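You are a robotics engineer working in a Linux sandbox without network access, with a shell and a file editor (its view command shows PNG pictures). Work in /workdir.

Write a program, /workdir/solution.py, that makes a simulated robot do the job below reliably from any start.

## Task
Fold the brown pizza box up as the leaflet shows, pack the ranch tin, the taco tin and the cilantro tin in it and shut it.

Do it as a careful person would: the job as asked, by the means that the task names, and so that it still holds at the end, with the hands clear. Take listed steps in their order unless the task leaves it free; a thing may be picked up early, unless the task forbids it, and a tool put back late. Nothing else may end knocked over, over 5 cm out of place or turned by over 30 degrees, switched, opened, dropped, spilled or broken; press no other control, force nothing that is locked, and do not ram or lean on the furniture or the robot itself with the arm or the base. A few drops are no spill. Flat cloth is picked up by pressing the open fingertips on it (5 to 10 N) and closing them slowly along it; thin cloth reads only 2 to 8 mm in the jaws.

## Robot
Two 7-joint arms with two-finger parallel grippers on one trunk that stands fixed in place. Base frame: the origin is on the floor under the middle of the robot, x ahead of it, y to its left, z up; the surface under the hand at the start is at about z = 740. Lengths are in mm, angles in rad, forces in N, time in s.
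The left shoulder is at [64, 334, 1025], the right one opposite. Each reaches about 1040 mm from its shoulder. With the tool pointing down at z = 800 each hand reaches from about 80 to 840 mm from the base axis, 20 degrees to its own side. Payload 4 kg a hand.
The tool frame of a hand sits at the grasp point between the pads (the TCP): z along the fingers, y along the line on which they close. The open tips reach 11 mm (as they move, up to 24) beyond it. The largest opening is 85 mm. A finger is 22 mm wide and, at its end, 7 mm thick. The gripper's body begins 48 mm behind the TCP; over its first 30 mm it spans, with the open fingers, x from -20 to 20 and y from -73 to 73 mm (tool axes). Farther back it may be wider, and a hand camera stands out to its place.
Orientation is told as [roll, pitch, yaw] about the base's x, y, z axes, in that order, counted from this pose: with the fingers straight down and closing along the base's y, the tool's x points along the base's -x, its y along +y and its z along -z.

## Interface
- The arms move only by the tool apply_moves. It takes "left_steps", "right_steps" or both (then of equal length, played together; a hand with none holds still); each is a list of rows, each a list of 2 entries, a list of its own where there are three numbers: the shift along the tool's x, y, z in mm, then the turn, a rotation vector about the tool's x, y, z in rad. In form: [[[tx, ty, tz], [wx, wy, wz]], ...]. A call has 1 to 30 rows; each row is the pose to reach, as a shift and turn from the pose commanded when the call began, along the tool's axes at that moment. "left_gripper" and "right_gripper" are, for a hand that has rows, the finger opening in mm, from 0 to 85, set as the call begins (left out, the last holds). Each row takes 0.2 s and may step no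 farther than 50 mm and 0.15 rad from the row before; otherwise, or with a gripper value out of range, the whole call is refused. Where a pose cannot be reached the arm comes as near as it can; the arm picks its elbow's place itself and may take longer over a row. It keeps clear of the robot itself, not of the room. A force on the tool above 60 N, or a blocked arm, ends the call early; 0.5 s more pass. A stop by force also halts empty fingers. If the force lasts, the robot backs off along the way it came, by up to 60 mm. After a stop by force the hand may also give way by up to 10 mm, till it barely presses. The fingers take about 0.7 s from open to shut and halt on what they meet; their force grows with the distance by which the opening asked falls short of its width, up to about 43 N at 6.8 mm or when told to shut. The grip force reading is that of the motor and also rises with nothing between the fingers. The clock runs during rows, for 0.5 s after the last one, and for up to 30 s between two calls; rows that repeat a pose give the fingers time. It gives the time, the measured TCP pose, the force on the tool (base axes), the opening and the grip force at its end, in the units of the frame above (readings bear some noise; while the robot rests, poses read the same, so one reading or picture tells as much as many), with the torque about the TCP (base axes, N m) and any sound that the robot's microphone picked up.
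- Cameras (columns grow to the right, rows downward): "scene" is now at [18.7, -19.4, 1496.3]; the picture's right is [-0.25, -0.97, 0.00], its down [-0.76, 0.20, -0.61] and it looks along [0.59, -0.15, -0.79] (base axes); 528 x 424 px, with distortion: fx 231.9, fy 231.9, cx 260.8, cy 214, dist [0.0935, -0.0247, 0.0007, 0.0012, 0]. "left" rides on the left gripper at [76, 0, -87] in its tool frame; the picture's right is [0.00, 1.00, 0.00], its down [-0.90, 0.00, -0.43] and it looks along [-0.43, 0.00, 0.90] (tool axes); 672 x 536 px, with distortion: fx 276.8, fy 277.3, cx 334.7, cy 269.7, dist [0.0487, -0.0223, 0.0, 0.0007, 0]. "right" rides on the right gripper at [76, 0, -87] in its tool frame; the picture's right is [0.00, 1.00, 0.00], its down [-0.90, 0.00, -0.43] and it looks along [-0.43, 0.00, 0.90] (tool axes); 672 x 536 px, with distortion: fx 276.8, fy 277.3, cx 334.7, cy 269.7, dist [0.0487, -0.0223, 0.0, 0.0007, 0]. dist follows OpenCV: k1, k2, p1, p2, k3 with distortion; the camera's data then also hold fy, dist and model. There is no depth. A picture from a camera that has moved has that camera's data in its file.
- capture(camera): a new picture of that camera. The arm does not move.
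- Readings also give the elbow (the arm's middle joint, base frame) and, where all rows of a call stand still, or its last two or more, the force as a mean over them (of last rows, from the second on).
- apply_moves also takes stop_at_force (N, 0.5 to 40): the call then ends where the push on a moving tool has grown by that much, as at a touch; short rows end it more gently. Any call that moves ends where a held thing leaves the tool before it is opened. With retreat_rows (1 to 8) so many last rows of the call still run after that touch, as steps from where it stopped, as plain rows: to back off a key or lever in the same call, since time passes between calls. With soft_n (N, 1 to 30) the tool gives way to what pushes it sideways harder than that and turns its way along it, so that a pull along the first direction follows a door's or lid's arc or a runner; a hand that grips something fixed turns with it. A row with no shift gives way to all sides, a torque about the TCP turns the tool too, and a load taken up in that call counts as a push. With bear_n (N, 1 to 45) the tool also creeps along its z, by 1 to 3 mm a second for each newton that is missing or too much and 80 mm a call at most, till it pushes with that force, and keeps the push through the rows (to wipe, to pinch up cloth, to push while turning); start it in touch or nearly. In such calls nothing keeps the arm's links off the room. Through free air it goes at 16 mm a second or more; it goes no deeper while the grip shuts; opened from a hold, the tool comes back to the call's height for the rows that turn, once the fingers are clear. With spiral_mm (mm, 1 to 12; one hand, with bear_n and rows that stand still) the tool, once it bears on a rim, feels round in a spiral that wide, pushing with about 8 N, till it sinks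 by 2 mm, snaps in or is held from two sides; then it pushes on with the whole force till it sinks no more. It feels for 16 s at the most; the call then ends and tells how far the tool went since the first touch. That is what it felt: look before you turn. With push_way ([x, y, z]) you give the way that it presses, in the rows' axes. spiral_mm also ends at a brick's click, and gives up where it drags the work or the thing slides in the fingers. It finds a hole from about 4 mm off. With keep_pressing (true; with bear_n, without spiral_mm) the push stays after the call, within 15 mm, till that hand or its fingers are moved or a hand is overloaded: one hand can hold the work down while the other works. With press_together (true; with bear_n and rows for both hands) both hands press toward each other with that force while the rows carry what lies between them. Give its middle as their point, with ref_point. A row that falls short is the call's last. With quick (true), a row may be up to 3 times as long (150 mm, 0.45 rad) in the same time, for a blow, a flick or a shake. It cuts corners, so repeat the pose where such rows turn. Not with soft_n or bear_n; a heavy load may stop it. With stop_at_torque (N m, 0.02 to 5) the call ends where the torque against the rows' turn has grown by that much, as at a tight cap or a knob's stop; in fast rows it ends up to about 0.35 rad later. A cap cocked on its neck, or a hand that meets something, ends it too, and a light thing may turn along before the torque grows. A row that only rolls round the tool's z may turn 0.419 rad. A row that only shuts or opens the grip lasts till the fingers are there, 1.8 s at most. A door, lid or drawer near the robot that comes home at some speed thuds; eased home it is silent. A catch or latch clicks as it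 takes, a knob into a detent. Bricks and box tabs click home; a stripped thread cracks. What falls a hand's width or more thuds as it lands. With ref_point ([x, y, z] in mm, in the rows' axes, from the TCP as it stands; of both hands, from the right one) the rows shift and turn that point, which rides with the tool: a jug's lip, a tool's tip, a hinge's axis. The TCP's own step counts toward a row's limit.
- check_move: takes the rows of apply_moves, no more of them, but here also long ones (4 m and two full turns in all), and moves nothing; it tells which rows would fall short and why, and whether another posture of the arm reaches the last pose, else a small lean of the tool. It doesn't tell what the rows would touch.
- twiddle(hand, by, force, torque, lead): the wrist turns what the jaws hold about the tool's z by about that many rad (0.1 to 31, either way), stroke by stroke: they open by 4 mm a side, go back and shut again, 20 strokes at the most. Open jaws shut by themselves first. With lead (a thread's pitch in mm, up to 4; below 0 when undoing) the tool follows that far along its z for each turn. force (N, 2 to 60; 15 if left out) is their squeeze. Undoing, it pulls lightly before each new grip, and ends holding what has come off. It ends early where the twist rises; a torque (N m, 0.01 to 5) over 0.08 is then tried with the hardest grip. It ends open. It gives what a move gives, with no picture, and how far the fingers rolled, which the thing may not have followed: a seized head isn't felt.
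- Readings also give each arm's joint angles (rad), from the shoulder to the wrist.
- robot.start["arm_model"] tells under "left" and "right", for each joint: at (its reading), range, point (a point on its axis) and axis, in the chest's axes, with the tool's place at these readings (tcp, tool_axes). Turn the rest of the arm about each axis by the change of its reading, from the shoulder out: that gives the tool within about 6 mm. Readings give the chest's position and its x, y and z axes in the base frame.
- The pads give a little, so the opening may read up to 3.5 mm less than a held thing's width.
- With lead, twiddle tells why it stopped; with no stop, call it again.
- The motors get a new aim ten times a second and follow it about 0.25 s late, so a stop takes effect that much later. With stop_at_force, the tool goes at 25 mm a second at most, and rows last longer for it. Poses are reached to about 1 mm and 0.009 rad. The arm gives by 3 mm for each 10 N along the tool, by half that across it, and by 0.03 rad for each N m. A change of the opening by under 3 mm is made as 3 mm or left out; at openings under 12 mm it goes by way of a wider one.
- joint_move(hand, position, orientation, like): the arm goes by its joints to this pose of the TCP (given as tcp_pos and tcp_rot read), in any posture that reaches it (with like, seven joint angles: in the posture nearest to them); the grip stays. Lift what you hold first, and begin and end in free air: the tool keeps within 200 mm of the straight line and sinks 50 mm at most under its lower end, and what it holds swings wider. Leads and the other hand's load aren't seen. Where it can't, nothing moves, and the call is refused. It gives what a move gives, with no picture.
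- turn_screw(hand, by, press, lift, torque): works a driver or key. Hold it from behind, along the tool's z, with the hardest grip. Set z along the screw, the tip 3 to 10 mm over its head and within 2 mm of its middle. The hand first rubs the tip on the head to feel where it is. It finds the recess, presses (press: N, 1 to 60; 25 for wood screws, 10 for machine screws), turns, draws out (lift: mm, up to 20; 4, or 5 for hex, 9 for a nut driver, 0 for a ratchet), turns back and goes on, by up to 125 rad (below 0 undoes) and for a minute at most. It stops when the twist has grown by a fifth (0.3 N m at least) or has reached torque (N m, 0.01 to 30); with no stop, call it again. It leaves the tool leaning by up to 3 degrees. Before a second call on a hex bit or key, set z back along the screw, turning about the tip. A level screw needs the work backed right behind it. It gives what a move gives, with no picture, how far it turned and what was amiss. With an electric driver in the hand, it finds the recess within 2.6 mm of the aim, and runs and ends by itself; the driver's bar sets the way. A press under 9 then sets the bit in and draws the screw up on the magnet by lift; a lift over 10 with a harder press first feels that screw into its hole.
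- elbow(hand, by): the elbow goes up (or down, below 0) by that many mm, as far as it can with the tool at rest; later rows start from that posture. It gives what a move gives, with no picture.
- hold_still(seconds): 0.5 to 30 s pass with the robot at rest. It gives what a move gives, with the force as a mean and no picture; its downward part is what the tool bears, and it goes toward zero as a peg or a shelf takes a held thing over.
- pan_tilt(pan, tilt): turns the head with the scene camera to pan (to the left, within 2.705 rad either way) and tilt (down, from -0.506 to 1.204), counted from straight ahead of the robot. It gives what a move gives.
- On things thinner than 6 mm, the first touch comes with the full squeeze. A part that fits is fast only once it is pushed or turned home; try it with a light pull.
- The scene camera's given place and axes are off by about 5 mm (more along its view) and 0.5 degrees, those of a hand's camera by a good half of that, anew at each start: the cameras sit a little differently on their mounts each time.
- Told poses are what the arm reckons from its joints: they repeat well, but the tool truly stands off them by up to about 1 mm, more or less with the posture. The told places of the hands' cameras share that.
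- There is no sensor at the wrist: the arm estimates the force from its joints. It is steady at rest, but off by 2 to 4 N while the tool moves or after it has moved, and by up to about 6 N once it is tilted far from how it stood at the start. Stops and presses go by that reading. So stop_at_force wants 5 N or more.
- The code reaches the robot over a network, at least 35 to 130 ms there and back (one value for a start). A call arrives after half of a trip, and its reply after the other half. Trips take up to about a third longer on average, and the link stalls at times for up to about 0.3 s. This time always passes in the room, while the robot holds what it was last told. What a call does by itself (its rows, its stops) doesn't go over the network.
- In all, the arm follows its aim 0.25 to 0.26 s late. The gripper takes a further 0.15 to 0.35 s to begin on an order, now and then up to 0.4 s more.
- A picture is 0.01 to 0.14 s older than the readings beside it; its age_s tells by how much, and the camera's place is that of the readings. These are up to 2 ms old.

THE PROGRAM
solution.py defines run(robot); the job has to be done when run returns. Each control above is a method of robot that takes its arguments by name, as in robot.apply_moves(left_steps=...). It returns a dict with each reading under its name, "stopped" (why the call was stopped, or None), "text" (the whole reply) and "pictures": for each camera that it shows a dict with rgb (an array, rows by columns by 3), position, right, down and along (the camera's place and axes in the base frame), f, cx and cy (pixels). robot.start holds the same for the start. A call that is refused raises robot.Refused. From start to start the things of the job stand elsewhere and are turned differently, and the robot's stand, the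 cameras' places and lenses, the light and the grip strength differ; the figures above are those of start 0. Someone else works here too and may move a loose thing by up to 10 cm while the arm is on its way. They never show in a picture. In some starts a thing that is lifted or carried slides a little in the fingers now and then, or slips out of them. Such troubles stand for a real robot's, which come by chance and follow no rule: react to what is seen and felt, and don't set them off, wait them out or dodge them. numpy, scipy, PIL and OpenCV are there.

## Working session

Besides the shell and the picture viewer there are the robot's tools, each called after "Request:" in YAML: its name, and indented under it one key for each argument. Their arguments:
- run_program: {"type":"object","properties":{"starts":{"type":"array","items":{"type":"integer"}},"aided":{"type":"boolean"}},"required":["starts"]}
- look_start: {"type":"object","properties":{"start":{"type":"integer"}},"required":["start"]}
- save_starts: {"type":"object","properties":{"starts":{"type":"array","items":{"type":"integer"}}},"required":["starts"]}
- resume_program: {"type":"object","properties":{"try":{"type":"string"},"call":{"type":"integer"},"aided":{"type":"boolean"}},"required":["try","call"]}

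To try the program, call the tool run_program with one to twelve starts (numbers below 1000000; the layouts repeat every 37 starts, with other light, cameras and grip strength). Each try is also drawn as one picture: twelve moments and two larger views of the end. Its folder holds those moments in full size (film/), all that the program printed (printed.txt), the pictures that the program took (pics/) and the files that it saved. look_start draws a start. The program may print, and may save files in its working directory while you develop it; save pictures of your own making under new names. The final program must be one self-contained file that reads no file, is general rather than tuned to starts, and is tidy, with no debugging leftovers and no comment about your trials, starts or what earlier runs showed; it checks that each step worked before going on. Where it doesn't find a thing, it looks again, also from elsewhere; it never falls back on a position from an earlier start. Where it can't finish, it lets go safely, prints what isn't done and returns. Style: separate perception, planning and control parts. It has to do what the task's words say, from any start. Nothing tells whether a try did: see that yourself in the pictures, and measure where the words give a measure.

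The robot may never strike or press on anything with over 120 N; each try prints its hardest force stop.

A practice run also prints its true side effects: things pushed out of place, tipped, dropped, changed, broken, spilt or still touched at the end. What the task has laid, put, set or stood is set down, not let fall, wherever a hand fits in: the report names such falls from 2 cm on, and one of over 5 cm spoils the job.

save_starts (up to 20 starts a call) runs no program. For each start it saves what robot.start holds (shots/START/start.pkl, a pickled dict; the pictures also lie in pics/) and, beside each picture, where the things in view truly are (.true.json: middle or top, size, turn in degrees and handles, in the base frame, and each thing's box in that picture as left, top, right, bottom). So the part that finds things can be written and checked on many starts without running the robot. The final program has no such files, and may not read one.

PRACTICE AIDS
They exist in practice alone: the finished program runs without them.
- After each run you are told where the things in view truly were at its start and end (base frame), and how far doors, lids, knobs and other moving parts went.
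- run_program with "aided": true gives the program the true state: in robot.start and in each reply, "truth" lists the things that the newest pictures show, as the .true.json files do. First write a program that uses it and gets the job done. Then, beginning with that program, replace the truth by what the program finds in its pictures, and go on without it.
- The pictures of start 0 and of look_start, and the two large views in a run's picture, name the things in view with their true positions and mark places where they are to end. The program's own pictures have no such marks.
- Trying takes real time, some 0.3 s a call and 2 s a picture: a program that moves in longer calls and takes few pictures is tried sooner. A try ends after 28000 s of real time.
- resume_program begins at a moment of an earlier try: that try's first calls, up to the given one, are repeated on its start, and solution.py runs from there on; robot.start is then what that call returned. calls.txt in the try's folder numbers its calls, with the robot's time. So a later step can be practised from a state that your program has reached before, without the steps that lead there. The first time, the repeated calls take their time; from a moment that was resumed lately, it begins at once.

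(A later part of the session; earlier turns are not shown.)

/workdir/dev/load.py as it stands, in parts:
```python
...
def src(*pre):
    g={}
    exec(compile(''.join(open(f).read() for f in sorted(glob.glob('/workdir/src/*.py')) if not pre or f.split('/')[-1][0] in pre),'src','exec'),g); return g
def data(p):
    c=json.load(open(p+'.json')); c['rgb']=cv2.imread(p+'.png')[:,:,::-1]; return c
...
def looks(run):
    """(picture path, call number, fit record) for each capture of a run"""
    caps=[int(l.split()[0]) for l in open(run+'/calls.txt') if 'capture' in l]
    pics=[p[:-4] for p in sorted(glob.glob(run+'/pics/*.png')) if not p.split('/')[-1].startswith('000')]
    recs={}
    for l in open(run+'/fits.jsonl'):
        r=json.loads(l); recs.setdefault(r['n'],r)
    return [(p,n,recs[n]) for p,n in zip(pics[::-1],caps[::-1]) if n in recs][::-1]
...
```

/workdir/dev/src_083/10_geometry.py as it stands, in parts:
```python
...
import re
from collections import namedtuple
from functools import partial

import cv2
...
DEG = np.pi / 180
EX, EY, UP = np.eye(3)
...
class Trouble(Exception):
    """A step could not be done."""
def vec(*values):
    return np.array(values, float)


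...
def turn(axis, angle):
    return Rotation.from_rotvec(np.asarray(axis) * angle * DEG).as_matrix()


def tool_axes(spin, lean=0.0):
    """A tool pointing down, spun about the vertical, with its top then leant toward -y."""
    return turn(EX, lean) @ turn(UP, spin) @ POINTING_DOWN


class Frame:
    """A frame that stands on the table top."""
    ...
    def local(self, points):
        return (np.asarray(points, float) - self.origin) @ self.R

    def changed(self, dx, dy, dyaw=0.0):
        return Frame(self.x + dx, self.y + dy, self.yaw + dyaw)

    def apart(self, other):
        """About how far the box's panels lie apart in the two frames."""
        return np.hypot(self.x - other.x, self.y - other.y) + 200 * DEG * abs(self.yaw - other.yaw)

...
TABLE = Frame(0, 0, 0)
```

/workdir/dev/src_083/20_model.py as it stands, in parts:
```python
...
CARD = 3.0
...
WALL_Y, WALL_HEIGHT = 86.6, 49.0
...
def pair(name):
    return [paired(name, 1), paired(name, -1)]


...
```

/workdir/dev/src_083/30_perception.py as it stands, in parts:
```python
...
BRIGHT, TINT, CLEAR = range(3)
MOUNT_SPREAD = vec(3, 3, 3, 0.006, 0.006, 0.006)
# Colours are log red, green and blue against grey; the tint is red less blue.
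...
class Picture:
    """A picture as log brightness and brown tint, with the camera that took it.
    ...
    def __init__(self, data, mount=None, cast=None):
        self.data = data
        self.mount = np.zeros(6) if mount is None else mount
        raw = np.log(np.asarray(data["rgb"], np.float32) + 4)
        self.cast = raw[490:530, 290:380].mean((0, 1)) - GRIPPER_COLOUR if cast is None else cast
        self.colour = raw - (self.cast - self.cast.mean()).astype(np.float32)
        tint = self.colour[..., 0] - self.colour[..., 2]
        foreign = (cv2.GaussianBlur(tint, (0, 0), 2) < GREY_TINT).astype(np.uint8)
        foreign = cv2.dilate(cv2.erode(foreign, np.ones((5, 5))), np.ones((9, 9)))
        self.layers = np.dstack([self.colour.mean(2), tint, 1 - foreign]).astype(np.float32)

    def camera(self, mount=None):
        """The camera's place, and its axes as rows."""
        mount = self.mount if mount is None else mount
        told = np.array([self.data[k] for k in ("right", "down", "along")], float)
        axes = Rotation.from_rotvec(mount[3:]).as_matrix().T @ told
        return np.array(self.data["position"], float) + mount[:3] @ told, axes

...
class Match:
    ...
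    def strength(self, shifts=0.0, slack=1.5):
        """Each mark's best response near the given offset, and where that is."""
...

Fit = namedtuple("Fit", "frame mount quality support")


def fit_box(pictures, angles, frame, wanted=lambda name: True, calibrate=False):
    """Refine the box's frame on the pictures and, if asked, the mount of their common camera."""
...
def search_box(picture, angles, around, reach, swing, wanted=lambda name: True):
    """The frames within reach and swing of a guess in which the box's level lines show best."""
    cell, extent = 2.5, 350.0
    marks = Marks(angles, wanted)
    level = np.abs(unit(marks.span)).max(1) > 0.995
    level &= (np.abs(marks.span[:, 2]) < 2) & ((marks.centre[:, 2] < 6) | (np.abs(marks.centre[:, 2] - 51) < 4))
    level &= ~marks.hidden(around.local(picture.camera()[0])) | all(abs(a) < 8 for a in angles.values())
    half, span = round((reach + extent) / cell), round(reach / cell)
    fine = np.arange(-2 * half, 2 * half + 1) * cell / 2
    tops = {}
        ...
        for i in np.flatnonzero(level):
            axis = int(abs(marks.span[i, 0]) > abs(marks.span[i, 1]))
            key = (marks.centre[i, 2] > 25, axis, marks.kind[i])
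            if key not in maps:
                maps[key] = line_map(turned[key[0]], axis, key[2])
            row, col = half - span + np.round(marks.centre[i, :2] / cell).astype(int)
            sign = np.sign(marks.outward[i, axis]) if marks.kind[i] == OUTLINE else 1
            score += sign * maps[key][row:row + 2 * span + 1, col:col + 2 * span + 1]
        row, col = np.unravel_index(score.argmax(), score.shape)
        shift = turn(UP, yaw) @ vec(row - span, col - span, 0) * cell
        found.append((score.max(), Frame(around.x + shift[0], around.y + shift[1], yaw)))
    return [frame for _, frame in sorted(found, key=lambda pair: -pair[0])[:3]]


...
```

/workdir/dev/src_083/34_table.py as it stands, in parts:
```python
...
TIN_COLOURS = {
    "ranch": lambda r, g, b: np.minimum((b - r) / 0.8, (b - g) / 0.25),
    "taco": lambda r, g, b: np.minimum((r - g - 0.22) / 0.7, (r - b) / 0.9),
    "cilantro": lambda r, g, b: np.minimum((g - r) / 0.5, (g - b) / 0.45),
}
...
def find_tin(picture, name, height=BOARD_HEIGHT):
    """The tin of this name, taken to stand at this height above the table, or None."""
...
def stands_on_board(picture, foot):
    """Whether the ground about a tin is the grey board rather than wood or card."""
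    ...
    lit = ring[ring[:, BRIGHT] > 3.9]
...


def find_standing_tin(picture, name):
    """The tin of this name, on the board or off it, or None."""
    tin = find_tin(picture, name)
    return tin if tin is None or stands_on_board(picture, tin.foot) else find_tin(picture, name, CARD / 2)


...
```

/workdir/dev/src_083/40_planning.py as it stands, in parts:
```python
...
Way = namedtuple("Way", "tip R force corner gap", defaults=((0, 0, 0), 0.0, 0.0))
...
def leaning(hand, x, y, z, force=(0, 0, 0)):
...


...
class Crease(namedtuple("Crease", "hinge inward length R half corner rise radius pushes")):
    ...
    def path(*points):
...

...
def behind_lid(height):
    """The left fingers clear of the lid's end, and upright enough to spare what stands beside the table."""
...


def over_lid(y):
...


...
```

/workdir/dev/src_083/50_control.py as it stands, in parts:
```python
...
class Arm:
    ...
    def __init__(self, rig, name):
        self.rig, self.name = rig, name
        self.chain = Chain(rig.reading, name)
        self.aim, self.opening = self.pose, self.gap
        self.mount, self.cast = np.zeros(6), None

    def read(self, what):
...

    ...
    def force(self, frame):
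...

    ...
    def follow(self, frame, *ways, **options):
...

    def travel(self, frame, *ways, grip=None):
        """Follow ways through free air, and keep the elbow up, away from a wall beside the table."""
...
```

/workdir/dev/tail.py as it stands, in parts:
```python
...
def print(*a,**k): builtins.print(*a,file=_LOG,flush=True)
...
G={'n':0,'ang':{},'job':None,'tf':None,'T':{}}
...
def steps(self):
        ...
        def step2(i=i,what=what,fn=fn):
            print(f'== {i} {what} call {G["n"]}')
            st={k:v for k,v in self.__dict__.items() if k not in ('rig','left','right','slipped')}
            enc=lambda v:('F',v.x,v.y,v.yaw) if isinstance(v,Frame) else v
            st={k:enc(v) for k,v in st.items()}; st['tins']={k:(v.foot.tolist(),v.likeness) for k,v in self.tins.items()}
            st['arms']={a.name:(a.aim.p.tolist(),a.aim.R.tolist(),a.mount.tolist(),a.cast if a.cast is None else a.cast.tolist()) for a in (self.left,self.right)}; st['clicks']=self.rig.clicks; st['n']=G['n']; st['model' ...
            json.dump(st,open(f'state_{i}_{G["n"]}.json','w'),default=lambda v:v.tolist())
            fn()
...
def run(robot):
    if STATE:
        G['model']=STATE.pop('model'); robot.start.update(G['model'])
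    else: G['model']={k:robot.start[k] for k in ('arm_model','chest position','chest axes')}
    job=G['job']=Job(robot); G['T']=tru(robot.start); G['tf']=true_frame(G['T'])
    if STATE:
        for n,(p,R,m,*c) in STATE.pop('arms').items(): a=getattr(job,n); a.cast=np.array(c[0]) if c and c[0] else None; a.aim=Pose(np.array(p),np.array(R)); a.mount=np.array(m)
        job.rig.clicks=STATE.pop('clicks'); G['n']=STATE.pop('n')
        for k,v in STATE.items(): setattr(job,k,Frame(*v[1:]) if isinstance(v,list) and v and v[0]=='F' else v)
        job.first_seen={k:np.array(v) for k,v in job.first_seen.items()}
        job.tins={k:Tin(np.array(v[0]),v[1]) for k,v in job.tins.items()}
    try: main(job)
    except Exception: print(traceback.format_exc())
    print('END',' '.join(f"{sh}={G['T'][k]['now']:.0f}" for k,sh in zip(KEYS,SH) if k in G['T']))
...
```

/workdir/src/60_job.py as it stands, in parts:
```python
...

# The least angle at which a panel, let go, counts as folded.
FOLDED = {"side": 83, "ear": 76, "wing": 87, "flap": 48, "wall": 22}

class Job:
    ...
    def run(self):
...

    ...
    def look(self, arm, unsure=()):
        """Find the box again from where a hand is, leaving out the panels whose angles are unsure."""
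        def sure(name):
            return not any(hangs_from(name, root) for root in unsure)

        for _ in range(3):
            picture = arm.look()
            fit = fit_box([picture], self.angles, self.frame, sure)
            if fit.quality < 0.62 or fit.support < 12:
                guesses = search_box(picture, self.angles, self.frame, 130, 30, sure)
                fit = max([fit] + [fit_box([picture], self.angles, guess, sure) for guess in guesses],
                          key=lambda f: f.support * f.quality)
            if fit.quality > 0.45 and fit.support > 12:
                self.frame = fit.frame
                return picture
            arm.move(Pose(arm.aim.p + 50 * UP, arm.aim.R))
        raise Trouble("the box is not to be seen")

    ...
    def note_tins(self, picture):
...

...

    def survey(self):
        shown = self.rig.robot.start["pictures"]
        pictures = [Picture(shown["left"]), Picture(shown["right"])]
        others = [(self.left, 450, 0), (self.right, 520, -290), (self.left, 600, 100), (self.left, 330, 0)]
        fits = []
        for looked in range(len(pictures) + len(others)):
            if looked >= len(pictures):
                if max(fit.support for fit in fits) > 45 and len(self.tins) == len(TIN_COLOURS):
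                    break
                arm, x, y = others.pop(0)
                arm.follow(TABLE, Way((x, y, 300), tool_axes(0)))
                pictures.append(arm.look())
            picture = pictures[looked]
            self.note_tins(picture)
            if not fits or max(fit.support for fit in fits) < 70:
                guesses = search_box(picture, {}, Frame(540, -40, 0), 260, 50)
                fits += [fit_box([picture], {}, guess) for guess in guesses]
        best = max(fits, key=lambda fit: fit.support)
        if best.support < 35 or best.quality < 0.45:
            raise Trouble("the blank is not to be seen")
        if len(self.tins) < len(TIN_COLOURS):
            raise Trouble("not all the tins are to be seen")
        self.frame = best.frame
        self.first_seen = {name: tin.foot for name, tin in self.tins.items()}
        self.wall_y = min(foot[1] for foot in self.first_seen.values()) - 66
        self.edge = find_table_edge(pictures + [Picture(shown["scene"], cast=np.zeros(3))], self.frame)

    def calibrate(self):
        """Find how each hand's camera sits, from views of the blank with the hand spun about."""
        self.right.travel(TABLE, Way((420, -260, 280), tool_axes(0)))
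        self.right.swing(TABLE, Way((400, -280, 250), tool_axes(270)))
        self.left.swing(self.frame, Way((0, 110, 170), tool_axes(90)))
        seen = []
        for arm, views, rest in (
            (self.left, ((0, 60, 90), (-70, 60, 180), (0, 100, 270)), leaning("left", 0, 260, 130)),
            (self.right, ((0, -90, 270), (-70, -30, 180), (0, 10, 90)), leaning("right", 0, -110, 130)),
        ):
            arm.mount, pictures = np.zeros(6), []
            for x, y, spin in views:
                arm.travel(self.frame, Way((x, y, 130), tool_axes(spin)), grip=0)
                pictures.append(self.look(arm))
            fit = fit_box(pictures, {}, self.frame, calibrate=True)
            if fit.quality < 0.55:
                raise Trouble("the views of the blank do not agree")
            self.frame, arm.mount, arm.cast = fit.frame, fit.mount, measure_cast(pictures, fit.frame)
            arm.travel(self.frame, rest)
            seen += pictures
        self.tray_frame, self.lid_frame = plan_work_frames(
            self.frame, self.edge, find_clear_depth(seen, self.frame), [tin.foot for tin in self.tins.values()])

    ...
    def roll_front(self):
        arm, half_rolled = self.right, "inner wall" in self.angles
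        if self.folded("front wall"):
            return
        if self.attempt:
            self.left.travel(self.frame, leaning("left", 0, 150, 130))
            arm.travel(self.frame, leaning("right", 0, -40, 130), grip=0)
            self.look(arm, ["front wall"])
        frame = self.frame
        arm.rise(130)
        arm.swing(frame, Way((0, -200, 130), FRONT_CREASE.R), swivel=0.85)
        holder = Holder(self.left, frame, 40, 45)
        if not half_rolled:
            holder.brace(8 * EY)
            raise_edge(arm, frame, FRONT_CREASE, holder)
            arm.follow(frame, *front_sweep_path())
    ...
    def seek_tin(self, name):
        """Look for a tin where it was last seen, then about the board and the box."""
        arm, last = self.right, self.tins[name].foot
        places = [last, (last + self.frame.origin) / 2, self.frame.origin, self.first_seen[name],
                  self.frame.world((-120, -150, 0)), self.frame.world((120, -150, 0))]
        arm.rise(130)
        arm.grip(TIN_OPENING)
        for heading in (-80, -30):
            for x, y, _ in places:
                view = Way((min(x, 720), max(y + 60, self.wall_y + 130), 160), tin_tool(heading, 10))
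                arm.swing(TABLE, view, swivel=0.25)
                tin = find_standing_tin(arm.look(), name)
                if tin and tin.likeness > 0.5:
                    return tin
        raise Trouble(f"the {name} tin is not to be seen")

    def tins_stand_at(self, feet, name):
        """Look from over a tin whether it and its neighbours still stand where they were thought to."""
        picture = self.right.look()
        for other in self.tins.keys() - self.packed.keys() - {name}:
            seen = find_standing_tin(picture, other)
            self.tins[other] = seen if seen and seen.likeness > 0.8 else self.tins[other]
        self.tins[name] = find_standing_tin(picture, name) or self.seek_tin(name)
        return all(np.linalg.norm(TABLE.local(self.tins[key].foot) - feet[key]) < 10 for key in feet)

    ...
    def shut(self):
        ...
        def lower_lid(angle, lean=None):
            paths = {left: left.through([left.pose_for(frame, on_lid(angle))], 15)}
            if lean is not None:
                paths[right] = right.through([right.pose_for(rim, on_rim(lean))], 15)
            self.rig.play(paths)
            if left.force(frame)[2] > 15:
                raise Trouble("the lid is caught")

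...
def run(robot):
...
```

```bash
cd /workdir && sed -n '/== 15/,$p' runs/082_start66/log.txt | cut -c1-150 | head -20; ls runs/083_start66/pics | tail -4
```

```text
== 15 shutting the lid call 282
283 567.5 shut R[-0.5 -85. 52.6] F[4 -1 16] g0
284 569.0 shut L[0.4 257.3 79.1] F[-2 0 2] g0 eo82
285 574.2 shut L[0.4 21. 85.9] F[-2 3 8] g0 eo71 bw=91 lid=62 flap=62
286 575.2 lower_lid<shut L[0.3 21.8 87.4] F[-2 3 9] g0 eo70 R[-1.1 -85.7 51.8] F[3 -4 15] g0 lid=60 flap=71
287 576.2 lower_lid<shut L[0.3 23.1 89.4] F[-2 3 9] g0 eo71 R[-1.2 -85.9 51.6] F[1 -5 16] g0 eo41 lid=58 flap=82
288 577.4 lower_lid<shut L[0.5 23.8 90.6] F[-2 2 6] g0 eo71 R[-1.2 -85.3 51.8] F[3 -5 14] g0 eo60 flap=92
289 578.4 lower_lid<shut L[0.3 24.4 91. ] F[0 1 3] g0 eo70 R[-1.2 -85.3 52.4] F[1 -7 18] g0 eo78 top=88 in=91 flap=101
290 579.2 lower_lid<shut L[0.5 21.2 86.5] F[0 1 6] g0 eo71 R[-1.2 -85.3 52.3] F[1 -7 17] g0 eo78 lid=61
291 580.0 lower_lid<shut L[0.5 20.1 83.5] F[-1 3 8] g0 eo71 R[-1.2 -85.2 52.3] F[1 -7 17] g0 eo76 lid=64
292 580.9 lower_lid<shut L[0.6 19.2 81.5] F[-2 5 12] g0 eo71 R[-1.2 -85.2 52.3] F[1 -8 17] g0 eo76 lid=66 flap=102
293 581.7 lower_lid<shut L[0.7 17.7 78.1] F[-3 7 15] g0 eo71 R[-1.3 -85.6 52.1] F[2 -8 16] g0 eo73 lid=69
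294 582.5 lower_lid<shut L[1. 15.3 71.2] F[1 2 7] g0 eo73 R[-1.1 -85.2 52. ] F[1 -5 16] g0 eo66 in=90 lid=76
295 583.4 lower_lid<shut L[0.8 14.5 68.2] F[0 3 7] g0 eo73 R[-1.2 -85.2 51.7] F[1 -3 16] g0 eo52 lid=79 flap=104
296 584.4 lower_lid<shut L[0.7 14. 66.2] F[0 4 8] g0 eo73 R[-1.1 -86.1 51.8] F[2 -3 16] g0 eo37 top=89 lid=81
297 586.2 shut R[-0.1 -120.2 123.4] F[0 2 1] g0 eo36 lid=83 flap=95
298 587.1 lower_lid<shut L[0.1 12.8 60.8] F[0 0 4] g0 eo75 lid=87 flap=92
299 587.9 lower_lid<shut L[0.2 11.7 57.9] F[1 1 4] g0 eo76 lid=89
300 588.7 lower_lid<shut L[-0.1 10.9 55. ] F[0 0 4] g0 eo76 lid=92 flap=89
301 590.1 rise<shut L[-0.3 10.9 150.7] F[0 -1 1] g0 eo59 Nbe=94 bw=88 lid=94 flap=86
357_right.json
357_right.png
380_right.json
380_right.png
```

```bash
cd /workdir && cat > dev/margins.py <<'E'
import sys,re,collections,glob,numpy as np
D=collections.defaultdict(list)
for f in sum([sorted(glob.glob(f'runs/{r}_start*/log.txt')) for r in sys.argv[1:]],[]):
    step=None; run=f.split('/')[1]; best=None
    def flush():
        global best
        if best: D[f'{step:02d} look q'].append((best[1],run)); D[f'{step:02d} look s'].append((best[2],run))
        best=None
    for l in open(f):
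        m=re.match(r'\s+fit .* q([\d.]+) s(\d+)( mount)?',l)
        if m:
            q,s=float(m[1]),int(m[2])
            if m[3]: flush(); D['01 calib q'].append((q,run))
            elif not best or q*s>best[0]: best=(q*s,q,s)
            continue
        if step!=0 or l.startswith('=='): flush()
        m=re.match(r'== (\d+)',l)
        if m: step=int(m[1]); step=11 if 11<=step<=14 else step
        m=re.match(r'\s+(?:far |near )?([a-z ]+)=(-?\d+) true',l)
        if m: D[f'{step:02d} {m[1]}'].append((int(m[2]),run))
        m=re.match(r'\s+tin \w+ h3.0 \[.*like ([\d.]+)',l)
        if m: D[f'{step:02d} tin in box'].append((float(m[1]),run))
for k in sorted(D):
    v=sorted(D[k]); a=[x for x,_ in v]
    print(f'{k:16s} n{len(a):4d}',np.percentile(a,[0,2,10,50,100]).round(2).tolist(),v[0][1])
E
python3 dev/margins.py 076 079 081 082 083
```

```text
00 look q        n  38 [0.45, 0.46, 0.57, 0.63, 0.73] 082_start72
00 look s        n  38 [58.0, 62.44, 74.4, 92.5, 110.0] 082_start59
01 calib q       n  76 [0.66, 0.66, 0.68, 0.7, 0.78] 076_start3
01 look q        n 234 [0.37, 0.44, 0.55, 0.67, 0.81] 081_start46
01 look s        n 234 [29.0, 37.0, 47.0, 57.0, 80.0] 081_start46
02 look q        n 123 [0.56, 0.57, 0.58, 0.62, 0.7] 082_start72
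02 look s        n 123 [50.0, 51.0, 55.0, 62.0, 72.0] 081_start38
03 look q        n 114 [0.62, 0.64, 0.66, 0.76, 0.82] 081_start44
03 look s        n 114 [34.0, 36.26, 40.0, 44.0, 53.0] 076_start3
03 side          n  76 [87.0, 88.0, 89.0, 90.0, 92.0] 081_start47
04 back ear      n  76 [93.0, 95.0, 95.0, 97.0, 106.0] 079_start19
04 look q        n  76 [0.68, 0.69, 0.73, 0.76, 0.82] 081_start48
04 look s        n  76 [19.0, 19.0, 20.0, 31.0, 55.0] 081_start44
04 side          n  76 [0.0, 35.5, 73.0, 80.0, 83.0] 076_start5
05 front ear     n  78 [85.0, 85.0, 86.0, 89.0, 95.0] 082_start59
05 look q        n  78 [0.69, 0.69, 0.71, 0.76, 0.84] 076_start8
05 look s        n  78 [24.0, 25.0, 25.0, 28.0, 35.0] 081_start51
05 side          n  78 [82.0, 84.0, 85.0, 90.0, 99.0] 081_start44
07 look q        n  38 [0.76, 0.76, 0.79, 0.83, 0.86] 082_start62
07 look s        n  38 [55.0, 56.48, 58.0, 59.5, 66.0] 081_start52
08 back wall     n  38 [32.0, 32.0, 32.7, 34.0, 37.0] 076_start0
08 look q        n  38 [0.76, 0.76, 0.81, 0.84, 0.87] 082_start62
08 look s        n  38 [55.0, 56.48, 58.0, 60.0, 66.0] 081_start52
09 flap          n  38 [62.0, 62.0, 63.4, 64.0, 70.0] 076_start0
09 look q        n  76 [0.66, 0.67, 0.7, 0.75, 0.81] 079_start21
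09 look s        n  76 [20.0, 20.5, 22.0, 28.5, 36.0] 081_start44
09 wing          n  76 [88.0, 89.0, 90.0, 92.0, 97.0] 076_start3
10 back wall     n  38 [31.0, 31.74, 32.0, 33.0, 36.0] 083_start39
10 look q        n  38 [0.79, 0.79, 0.82, 0.84, 0.87] 082_start62
10 look s        n  38 [55.0, 57.22, 58.0, 61.0, 66.0] 081_start52
11 look q        n 258 [0.57, 0.61, 0.66, 0.78, 0.86] 076_start3
11 look s        n 258 [25.0, 28.14, 31.0, 56.0, 65.0] 076_start5
11 tin in box    n 287 [0.69, 0.78, 0.87, 0.89, 0.98] 076_start3
15 look q        n  37 [0.57, 0.58, 0.6, 0.62, 0.7] 081_start52
15 look s        n  37 [42.0, 42.72, 44.0, 47.0, 53.0] 081_start52
15 side          n  72 [89.0, 89.0, 89.0, 90.0, 91.0] 076_start16
15 tin in box    n  36 [0.54, 0.54, 0.55, 0.56, 0.58] 081_start51
```

```bash
cd /workdir && for r in 082_start72 081_start46 082_start59; do echo "## $r"; sed -n '/== 0/,/== 2/p' runs/$r/log.txt | grep "fit\|==\|capture\|Trouble" | cut -c1-100 | awk '{printf "%s |", $0} /capture|==/{print ""}' | sed 's/  */ /g; s/fit ([^)]*) //g' ; done; grep -h "wing=" runs/07[69]_start*/log.txt runs/08[123]_start*/log.txt | python3 -c "
import sys,re,numpy as np
v=np.array([[float(x) for x in re.search(r'=(\d+) true (\S+)',l).groups()] for l in sys.stdin]); print(np.percentile(v[:,1],[0,5,50,100]),np.percentile(v[:,0]-v[:,1],[0,5,50,95,100]))"
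```

```text
## 082_start72
== 0 finding the blank call 0 |
 err(-0.2,6.0,0.1) q0.45 s75 | err(-0.3,5.8,0.2) q0.45 s75 | err(-57.5,-150.7,1.1) q0.28 s31 |== 1 lining up the cameras call 0 |
6 0.0 look<look capture |
 err(-3.0,-0.1,0.1) q0.49 s35 | err(-2.9,-0.1,0.1) q0.48 s35 | err(-2.6,-0.2,0.0) q0.48 s36 | err(-2.7,-0.2,0.1) q0.48 s36 |8 0.0 look<look capture |
 err(1.6,3.8,0.1) q0.61 s34 | err(1.9,3.7,0.1) q0.61 s34 | err(1.8,3.7,0.1) q0.61 s34 | err(1.8,3.7,0.1) q0.61 s34 |11 0.0 look<look capture |
 err(4.5,-0.1,0.1) q0.51 s39 | err(4.6,-0.1,0.1) q0.51 s39 | err(4.6,-0.1,0.2) q0.51 s39 | err(4.1,0.1,0.1) q0.52 s39 | err(-0.7,1.2,-0.0) q0.66 s138 mount [-1.5 1.7 -6.9] [-0.2 -2.8 1.3] |14 0.0 look<look capture |
 err(-4.5,4.1,0.7) q0.66 s47 |17 0.0 look<look capture |
 err(3.1,3.8,0.4) q0.71 s59 |20 0.0 look<look capture |
 err(3.0,-4.4,0.4) q0.63 s51 | err(-0.7,-0.0,0.5) q0.68 s158 mount [3.8 2.3 1.9] [0.4 3.6 1.1] |== 2 laying the blank out call 21 |
## 081_start46
== 0 finding the blank call 0 |
 err(-6.0,-4.4,-0.2) q0.47 s73 | err(-6.2,-4.3,-0.3) q0.47 s73 | err(10.7,-48.4,-0.7) q0.36 s57 |== 1 lining up the cameras call 0 |
6 0.0 look<look capture |
 err(-2.2,-3.2,-0.1) q0.37 s29 | err(17.1,-49.2,-0.4) q0.32 s24 | err(126.6,73.9,-27.2) q0.21 s21 | err(-22.0,43.1,0.1) q0.35 s30 |8 0.0 look<look capture |
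 err(1.0,-2.5,-0.4) q0.45 s46 | err(-0.8,-3.2,-0.5) q0.45 s46 | err(-20.5,42.7,0.2) q0.40 s45 | err(-16.6,44.6,-0.3) q0.38 s44 |10 0.0 look<look capture |
 err(3.2,-4.3,-0.2) q0.55 s51 | err(3.2,-4.2,-0.2) q0.55 s51 | err(51.2,-119.8,1.1) q0.36 s26 | err(24.3,-55.1,-0.4) q0.41 s37 |13 0.0 look<look capture |
 err(-0.8,4.4,0.0) q0.46 s34 | err(-0.9,4.3,-0.0) q0.46 s34 | err(-0.9,4.3,-0.0) q0.46 s34 | err(-0.9,4.3,-0.0) q0.47 s34 | err(-1.2,-0.0,-0.0) q0.70 s179 mount [1.8 1.5 9.2] [-1.5 -2.1 -0.4] |16 0.0 look<look capture |
 err(1.2,-0.3,0.2) q0.69 s55 |18 0.0 look<look capture |
 err(-0.6,-0.9,0.2) q0.64 s56 |21 0.0 look<look capture |
 err(-0.8,0.4,0.2) q0.61 s58 | err(-0.8,0.4,0.2) q0.61 s58 | err(-0.8,0.4,0.2) q0.61 s59 | err(-0.8,0.4,0.2) q0.61 s58 | err(0.1,0.5,0.2) q0.67 s172 mount [-1.3 -0.5 1.6] [1.8 1.4 1.3] |== 2 laying the blank out call 22 |
## 082_start59
== 0 finding the blank call 0 |
 err(-6.0,2.8,0.0) q0.47 s65 | err(-6.3,2.7,-0.0) q0.47 s64 | err(-6.1,2.6,-0.0) q0.47 s64 | err(0.6,3.5,0.2) q0.70 s58 | err(0.6,3.5,0.2) q0.70 s58 | err(0.6,3.5,0.2) q0.70 s58 |== 1 lining up the cameras call 0 |
6 0.0 look<look capture |
 err(-1.3,-4.1,0.1) q0.52 s39 | err(-1.3,-4.1,0.2) q0.52 s40 | err(-1.9,-4.1,0.1) q0.52 s39 | err(-1.4,-4.1,0.1) q0.52 s39 |8 0.0 look<look capture |
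 err(3.6,3.3,0.0) q0.58 s56 | err(3.6,3.3,0.0) q0.58 s56 | err(9.9,-51.1,-0.1) q0.46 s43 | err(9.5,-51.1,-0.2) q0.46 s42 |11 0.0 look<look capture |
 err(3.3,4.6,0.3) q0.55 s42 | err(2.5,4.5,0.3) q0.55 s42 | err(2.8,4.5,0.3) q0.55 s42 | err(3.5,4.6,0.3) q0.55 s42 | err(0.0,0.7,0.0) q0.71 s183 mount [-1.4 3.7 -5. ] [-1.7 -2.8 -0.5] |14 0.0 look<look capture |
 err(-4.3,-0.6,-0.2) q0.62 s51 |16 0.0 look<look capture |
 err(-2.3,0.2,-0.1) q0.62 s57 | err(-2.4,0.2,-0.1) q0.62 s57 | err(-2.3,0.2,-0.1) q0.62 s57 | err(-9.1,55.4,0.0) q0.47 s40 |19 0.0 look<look capture |
 err(-0.7,-0.6,0.0) q0.53 s50 | err(-8.0,53.6,0.6) q0.41 s42 | err(-8.0,53.6,0.5) q0.41 s42 | err(-7.9,53.7,0.5) q0.41 s42 | err(-1.6,0.8,0.2) q0.72 s183 mount [ 1.9 -0.2 5.5] [ 3. 0.4 -2.6] |== 2 laying the blank out call 20 |
[94.6  94.95 96.4  98.5 ] [-8.2   -6.525 -3.95  -1.2   -0.5  ]
```

```bash
cd /workdir && cat dev/load.py; ls shots | wc -l; ls shots/0 shots/0/pics; head -c 600 runs/081_start46/fits.jsonl; nproc; cat runs/07[69]_start*/log.txt runs/08[123]_start*/log.txt | grep -o "mount .*" | tr -d '[]' | python3 -c "
import sys,numpy as np
v=np.array([[float(x) for x in l.split()[1:]] for l in sys.stdin]); print(v.std(0).round(1),v.min(0),v.max(0))"
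```

```text
import json,glob,cv2,numpy as np,time,pickle
def src(*pre):
    g={}
    exec(compile(''.join(open(f).read() for f in sorted(glob.glob('/workdir/src/*.py')) if not pre or f.split('/')[-1][0] in pre),'src','exec'),g); return g
def data(p):
    c=json.load(open(p+'.json')); c['rgb']=cv2.imread(p+'.png')[:,:,::-1]; return c
POSES=json.load(open('/workdir/dev/poses.json'))
np.set_printoptions(suppress=True,precision=2,linewidth=200)
def draw(pic,marks,frame,M=None):
    im=np.clip(np.array(pic.data['rgb'])*1.5,0,255).astype(np.uint8)[:,:,::-1].copy()
    a=frame.world(marks.centre-marks.span*.3); b=frame.world(marks.centre+marks.span*.3)
    ua,va=pic.project(a); ub,vb=pic.project(b); st=M.strength()[0] if M else None
    for i in range(len(a)):
        if M and not M.seen[i]: continue
        if min(ua[i],ub[i])<-50: continue
        col=(0,int(255*min(1,st[i]*1.5)),int(255*(1-min(1,st[i]*1.5)))) if M else (255,0,0)
        cv2.line(im,(int(ua[i]*16),int(va[i]*16)),(int(ub[i]*16),int(vb[i]*16)),col,1,cv2.LINE_AA,4)
    return im
KEY=lambda n:n.replace('far','right').replace('near','left').replace('wing','lid wing').replace('flap','lid flap')
def looks(run):
    """(picture path, call number, fit record) for each capture of a run"""
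    caps=[int(l.split()[0]) for l in open(run+'/calls.txt') if 'capture' in l]
    pics=[p[:-4] for p in sorted(glob.glob(run+'/pics/*.png')) if not p.split('/')[-1].startswith('000')]
    recs={}
    for l in open(run+'/fits.jsonl'):
        r=json.loads(l); recs.setdefault(r['n'],r)
    return [(p,n,recs[n]) for p,n in zip(pics[::-1],caps[::-1]) if n in recs][::-1]
def true_angles(g,r): return {n:r['true'][KEY(n)] for n in g['PANELS'] if KEY(n) in r['true']}
37
shots/0:
pics
start.pkl

shots/0/pics:
000_left.json
000_left.png
000_left.true.json
000_right.json
000_right.png
000_right.true.json
000_scene.json
000_scene.png
000_scene.true.json
{"n": 0, "angles": {}, "sure": ["bottom", "front wall", "wall top", "inner wall", "back wall", "lid", "flap", "far side", "far front ear", "far back ear", "far wing", "near side", "near front ear", "near back ear", "near wing"], "frame": [450.68366168860666, 27.482158461661044, 23.5], "mount": [0.0, 0.0, 0.0, 0.0, 0.0, 0.0], "cast": [3.6917757034301757, 3.6683031940460205, 3.5799014568328857], "tf": [455.5, 29.9, 23.02590024843556], "true": {"left side": 0.0, "right side": 0.0, "left front ear": -0.0, "right front ear": -0.0, "left back ear": 0.0, "right back ear": 0.0, "front wall": -0.0, "wa2
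[1.6 1.5 3.6 2.2 2.1 1.6] [-2.5 -2.2 -6.9 -6.8 -5.6 -4.4] [4.2 4.7 9.6 5.9 5.6 4. ]
```

```bash
cd /workdir && cat > dev/t_loose.py <<'E'
import sys; sys.path.insert(0,'dev')
from load import *
from copy import copy
from multiprocessing import Pool
cv2.setNumThreads(1)
g=src(); globals().update({k:v for k,v in g.items() if k[0]!='_'})
g['MOUNT_SPREAD'][2]=float(sys.argv[1])
EXTRA=float(sys.argv[2])
def one(run):
    out=[]
    recs=looks(run); r0=json.loads(open(run+'/fits.jsonl').readline())
    cal=[x for x in recs if not any(x[2]['mount']) and x[1]<24][:7]
    ms=[[float(x) for x in l.split('mount')[1].replace('[',' ').replace(']',' ').split()] for l in open(run+'/log.txt') if 'mount' in l]
    s=int(run.split('start')[1])
    items=[(p,r['tf'],False) for p,n,r in cal[::2]]
    for p,tf,wide in items:
        d=data(p); m=ms[0 if 'left' in p else 1][2]
        d['position']=(np.array(d['position'])-np.sign(m)*EXTRA*np.array(d['along'])).tolist()
        pic=Picture(d); T=Frame(*tf)
        res=[]
        for gs in search_box(pic,{},T.changed(20,-15,3),130,30)+[T.changed(0,49*np.cos(T.yaw*DEG)).changed(-49*np.sin(T.yaw*DEG),0),T.changed(0,-53*np.cos(T.yaw*DEG)).changed(53*np.sin(T.yaw*DEG),0)]:
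            f=fit_box([pic],{},gs); f2=fit_box([copy(pic)],{},f.frame,calibrate=True)
            res.append((f.frame.apart(T)<20,f.quality,f.support,f2.quality,f2.support,f.frame.apart(T),f2.frame.apart(T)))
        out.append((p,res))
    return out
runs=sorted(glob.glob('runs/08[12]_start*'))
t=time.time()
R=sum(Pool(2).map(one,runs),[])
good=np.array([max([x for x in r if x[0]],key=lambda x:x[3]*x[4]) for p,r in R if any(x[0] for x in r)]); bad=np.array([x for p,r in R for x in r if not x[0]])
print(len(R),len(good),time.time()-t)
for n,i in (('plain q',1),('loose q',3),('plain err',5),('loose err',6)): print(n,np.percentile(good[:,i],[0,5,50,95,100]),'bad',np.percentile(bad[:,i],[50,95,100]))
for i in (1,3): print('wrong picks',sum(not max(r,key=lambda x:x[i]*x[i+1])[0] for p,r in R))
E
python3 dev/t_loose.py 5 0; python3 dev/t_loose.py 5 5
```

```text
68 67 46.045284271240234
plain q [0.48 0.52 0.66 0.75 0.77] bad [0.44 0.5  0.53]
loose q [0.61 0.63 0.7  0.75 0.8 ] bad [0.46 0.51 0.54]
plain err [0.95 1.33 3.26 6.4  6.81] bad [ 50.95  60.97 141.42]
loose err [0.52 0.92 2.93 5.53 7.23] bad [ 50.81  58.98 142.25]
wrong picks 1
wrong picks 1
68 64 40.86092495918274
plain q [0.4  0.44 0.53 0.62 0.64] bad [0.38 0.46 0.48]
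loose q [0.58 0.62 0.7  0.75 0.79] bad [0.45 0.51 0.53]
plain err [0.86 1.42 4.56 8.4  9.51] bad [ 52.52 136.38 193.14]
loose err [0.75 1.04 3.14 6.39 8.2 ] bad [ 51.5  136.89 193.94]
wrong picks 4
wrong picks 4
```

```bash
cd /workdir && python3 - <<'E'
def sub(f,a,b):
    s=open(f).read(); assert s.count(a)==1,(f,a,s.count(a)); open(f,'w').write(s.replace(a,b))
P='src/30_perception.py'; J='src/60_job.py'; C='src/50_control.py'
sub('src/10_geometry.py',"from collections import namedtuple\n","from collections import namedtuple\nfrom copy import copy\n")
sub(P,"MOUNT_SPREAD = vec(3, 3, 3, 0.006, 0.006, 0.006)","MOUNT_SPREAD = vec(3, 3, 5, 0.006, 0.006, 0.006)")
sub(P,"""        self.data = data
        self.mount = np.zeros(6) if mount is None else mount
""","""        self.data, self.calibrated = data, mount is not None
        self.mount = mount if self.calibrated else np.zeros(6)
""")
sub(P,'''Fit = namedtuple("Fit", "frame mount quality support")
''','''class Fit(namedtuple("Fit", "frame mount quality support")):
    """Support is the summed strength of the marks in view, and quality their mean strength."""

    def merit(self):
        return self.quality * self.support


def find_box(picture, angles, guesses, wanted=lambda name: True):
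    """The best fit from any of these guesses; till the camera's mount is known, that is fitted too."""
    fits = [fit_box([picture], angles, guess, wanted) for guess in guesses]
    if not picture.calibrated:
        fits = [fit_box([copy(picture)], angles, fit.frame, wanted, calibrate=True) for fit in fits]
    return max(fits, key=Fit.merit)
''')
sub(P,'''        row, col = np.unravel_index(score.argmax(), score.shape)
        shift = turn(UP, yaw) @ vec(row - span, col - span, 0) * cell
        found.append((score.max(), Frame(around.x + shift[0], around.y + shift[1], yaw)))
    return [frame for _, frame in sorted(found, key=lambda pair: -pair[0])[:3]]
''','''        for _ in range(3):
            _, best, _, (col, row) = cv2.minMaxLoc(score)
            shift = turn(UP, yaw) @ vec(row - span, col - span, 0) * cell
            found.append((best, Frame(around.x + shift[0], around.y + shift[1], yaw)))
            cv2.circle(score, (col, row), 8, -1e3, cv2.FILLED)
    distinct = []
    for _, frame in sorted(found, key=lambda peak: -peak[0]):
        if all(frame.apart(other) > 14 for other in distinct):
            distinct.append(frame)
    return distinct[:6]
''')
sub(P,'"""The frames within reach and swing of a guess in which the box\'s level lines show best."""','"""A few distinct frames, within reach and swing of a guess, in which the box\'s level lines show best."""')
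sub(C,"        self.mount, self.cast = np.zeros(6), None\n","        self.mount = self.cast = None\n")
sub(J,"            arm.mount, pictures = np.zeros(6), []\n","            arm.mount, pictures = None, []\n")
sub(J,'''            fit = fit_box([picture], self.angles, self.frame, sure)
            if fit.quality < 0.62 or fit.support < 12:
                guesses = search_box(picture, self.angles, self.frame, 130, 30, sure)
                fit = max([fit] + [fit_box([picture], self.angles, guess, sure) for guess in guesses],
                          key=lambda f: f.support * f.quality)
''','''            fit = find_box(picture, self.angles, [self.frame], sure)
            if fit.quality < 0.62 or fit.support < 12:
                guesses = search_box(picture, self.angles, self.frame, 130, 30, sure)
                fit = find_box(picture, self.angles, [self.frame, *guesses], sure)
''')
s=open(J).read()
a=s.index("    def survey(self):"); b=s.index("        if best.support < 35 or")
s=s[:a]+'''    def survey(self):
        shown, pictures, fits = self.rig.robot.start["pictures"], [], []

        def study(picture):
            pictures.append(picture)
            self.note_tins(picture)
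            fits.append(find_box(picture, {}, search_box(picture, {}, WORK_AREA, 260, 50)))

        study(Picture(shown["left"]))
        study(Picture(shown["right"]))
        for arm, x, y in ((self.left, 450, 0), (self.right, 520, -290), (self.left, 600, 100), (self.left, 330, 0)):
            if any(fit.quality > 0.57 and fit.support > 45 for fit in fits) and len(self.tins) == len(TIN_COLOURS):
                break
            arm.follow(TABLE, Way((x, y, 300), tool_axes(0)))
            study(arm.look())
        best = max(fits, key=Fit.merit)
'''+s[b:]
open(J,'w').write(s)
sub(J,'''# The least angle at which''','''# The middle of the table in front of the robot, about which the blank is searched for.
WORK_AREA = Frame(540, -40, 0)
# The least angle at which''')
sub(J,'"wing": 87','"wing": 83')
sub(J,"if left.force(frame)[2] > 15:","if left.force(frame)[2] > 28:")
sub(J,'''        if self.attempt:
            left.travel(self.frame, over_lid(320), behind_lid(200), grip=0)
''','''        if self.attempt:
            right.travel(self.frame, leaning("right", 0, -150, 130), grip=0)
            left.travel(self.frame, over_lid(320), behind_lid(200), grip=0)
''')
sub('src/34_table.py','''def find_standing_tin(picture, name):
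    """The tin of this name, on the board or off it, or None."""
    tin = find_tin(picture, name)
    return tin if tin is None or stands_on_board(picture, tin.foot) else find_tin(picture, name, CARD / 2)
''','''def find_standing_tin(picture, name, box):
    """The tin of this name, whether it stands in the box, on the board or on the table; or None."""
    tin = find_tin(picture, name)
    if tin and np.abs(box.local(tin.foot)).max() < WALL_Y:
        return find_tin(picture, name, CARD)
    return tin if tin is None or stands_on_board(picture, tin.foot) else find_tin(picture, name, 0)
''')
s=open(J).read()
s=s.replace("find_standing_tin(arm.look(), name)","find_standing_tin(arm.look(), name, self.frame)").replace("find_standing_tin(picture, other)","find_standing_tin(picture, other, self.frame)").replace("find_standing_tin(picture, name)","find_standing_tin(picture, name, self.frame)")
open(J,'w').write(s)
T='dev/tail.py'
sub(T,"a.aim.R.tolist(),a.mount.tolist(),","a.aim.R.tolist(),a.mount if a.mount is None else a.mount.tolist(),")
sub(T,"a.mount=np.array(m)","a.mount=m and np.array(m)")
E
cat > dev/t_survey.py <<'E'
import sys; sys.path.insert(0,'dev')
from load import *
from multiprocessing import Pool
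cv2.setNumThreads(1)
g=src(); globals().update({k:v for k,v in g.items() if k[0]!='_'})
EXTRA=float(sys.argv[1])
def one(run):
    r0=json.loads(open(run+'/fits.jsonl').readline()); T=Frame(*r0['tf'])
    ms=[[float(x) for x in l.split('mount')[1].replace('[',' ').replace(']',' ').split()] for l in open(run+'/log.txt') if 'mount' in l]
    def pic(p):
        d=data(p); m=ms[0 if 'left' in p else 1][2]
        d['position']=(np.array(d['position'])-np.sign(m)*EXTRA*np.array(d['along'])).tolist(); return Picture(d)
    t=time.process_time(); fits=[]
    for h in ('left','right'):
        p=pic(f'{run}/pics/000_{h}'); fits.append(find_box(p,{},search_box(p,{},WORK_AREA,260,50)))
    b=max(fits,key=Fit.merit); t=time.process_time()-t
    cal=[]
    for p,n,r in [x for x in looks(run) if not any(x[2]['mount']) and x[1]<24][:7:2]:
        p=pic(p); T2=Frame(*r['tf']); f=find_box(p,{},search_box(p,{},T2.changed(20,-15,3),130,30)); cal.append((f.frame.apart(T2),f.quality))
    return run,b.frame.apart(T),b.quality,b.support,t,cal
R=Pool(2).map(one,sorted(glob.glob('runs/08[12]_start*')+glob.glob('runs/07[69]_start*')))
v=np.array([r[1:5] for r in R]); print(np.percentile(v,[0,5,50,95,100],axis=0).T)
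print([(r[0],round(r[1]),round(r[2],2),round(r[3])) for r in R if r[1]>15 or r[2]<0.58 or r[3]<46])
c=np.array(sum([r[5] for r in R],[])); print(len(c),np.percentile(c,[0,5,50,95,100],axis=0).T,(c[:,0]>20).sum())
E
ls runs/081_start46/pics | head -4; python3 dev/t_survey.py 0; python3 dev/t_survey.py 6
```

```text
000_left.json
000_left.png
000_right.json
000_right.png
[[  0.82   1.12   3.08   6.09   7.57]
 [  0.55   0.59   0.66   0.71   0.73]
 [ 69.67  79.47  97.72 110.03 112.28]
 [  3.21   3.37   3.87   4.79   5.01]]
[('runs/081_start44', 6, np.float64(0.55), 88), ('runs/082_start72', 5, np.float64(0.57), 96)]
106 [[ 0.48  1.3   3.2   6.15 53.64]
 [ 0.49  0.62  0.71  0.76  0.8 ]] 1
[[  0.57   1.04   3.61   7.56   9.46]
 [  0.55   0.58   0.66   0.71   0.73]
 [ 65.18  74.1   97.69 110.   112.39]
 [  3.37   3.43   3.64   3.84   3.88]]
[('runs/081_start44', 4, np.float64(0.55), 87), ('runs/082_start72', 9, np.float64(0.55), 65)]
106 [[ 0.36  0.99  3.51  7.13 79.16]
 [ 0.3   0.58  0.69  0.75  0.8 ]] 2
```

```bash
cd /workdir && sed -i 's/fit.quality > 0.57 and fit.support > 45/fit.quality > 0.52 and fit.support > 45/' src/60_job.py && cat > dev/x_shut.py <<'E'
# dev only: make the first go at shutting fail
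import zlib
def mode():
    j=G['job']; return zlib.crc32(np.round(j.first_seen['taco']).tobytes())%4
_on_lid=on_lid
def on_lid(angle,push=2.0):
    if G['job'].attempt==0 and angle==(168,157,179,-1)[mode()]: raise Trouble(f'INJECT at {angle}')
    return _on_lid(angle,push)
_lid=lid_is_down
def lid_is_down(*a): return _lid(*a) and not (G['job'].attempt==0)
E
X=dev/x_shut.py ./build dev; awk 'length>120{print FILENAME": "FNR": "length}' src/*.py; rm -rf dev/src_084; cp -r src dev/src_084
```

```text
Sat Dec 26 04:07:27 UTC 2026
```

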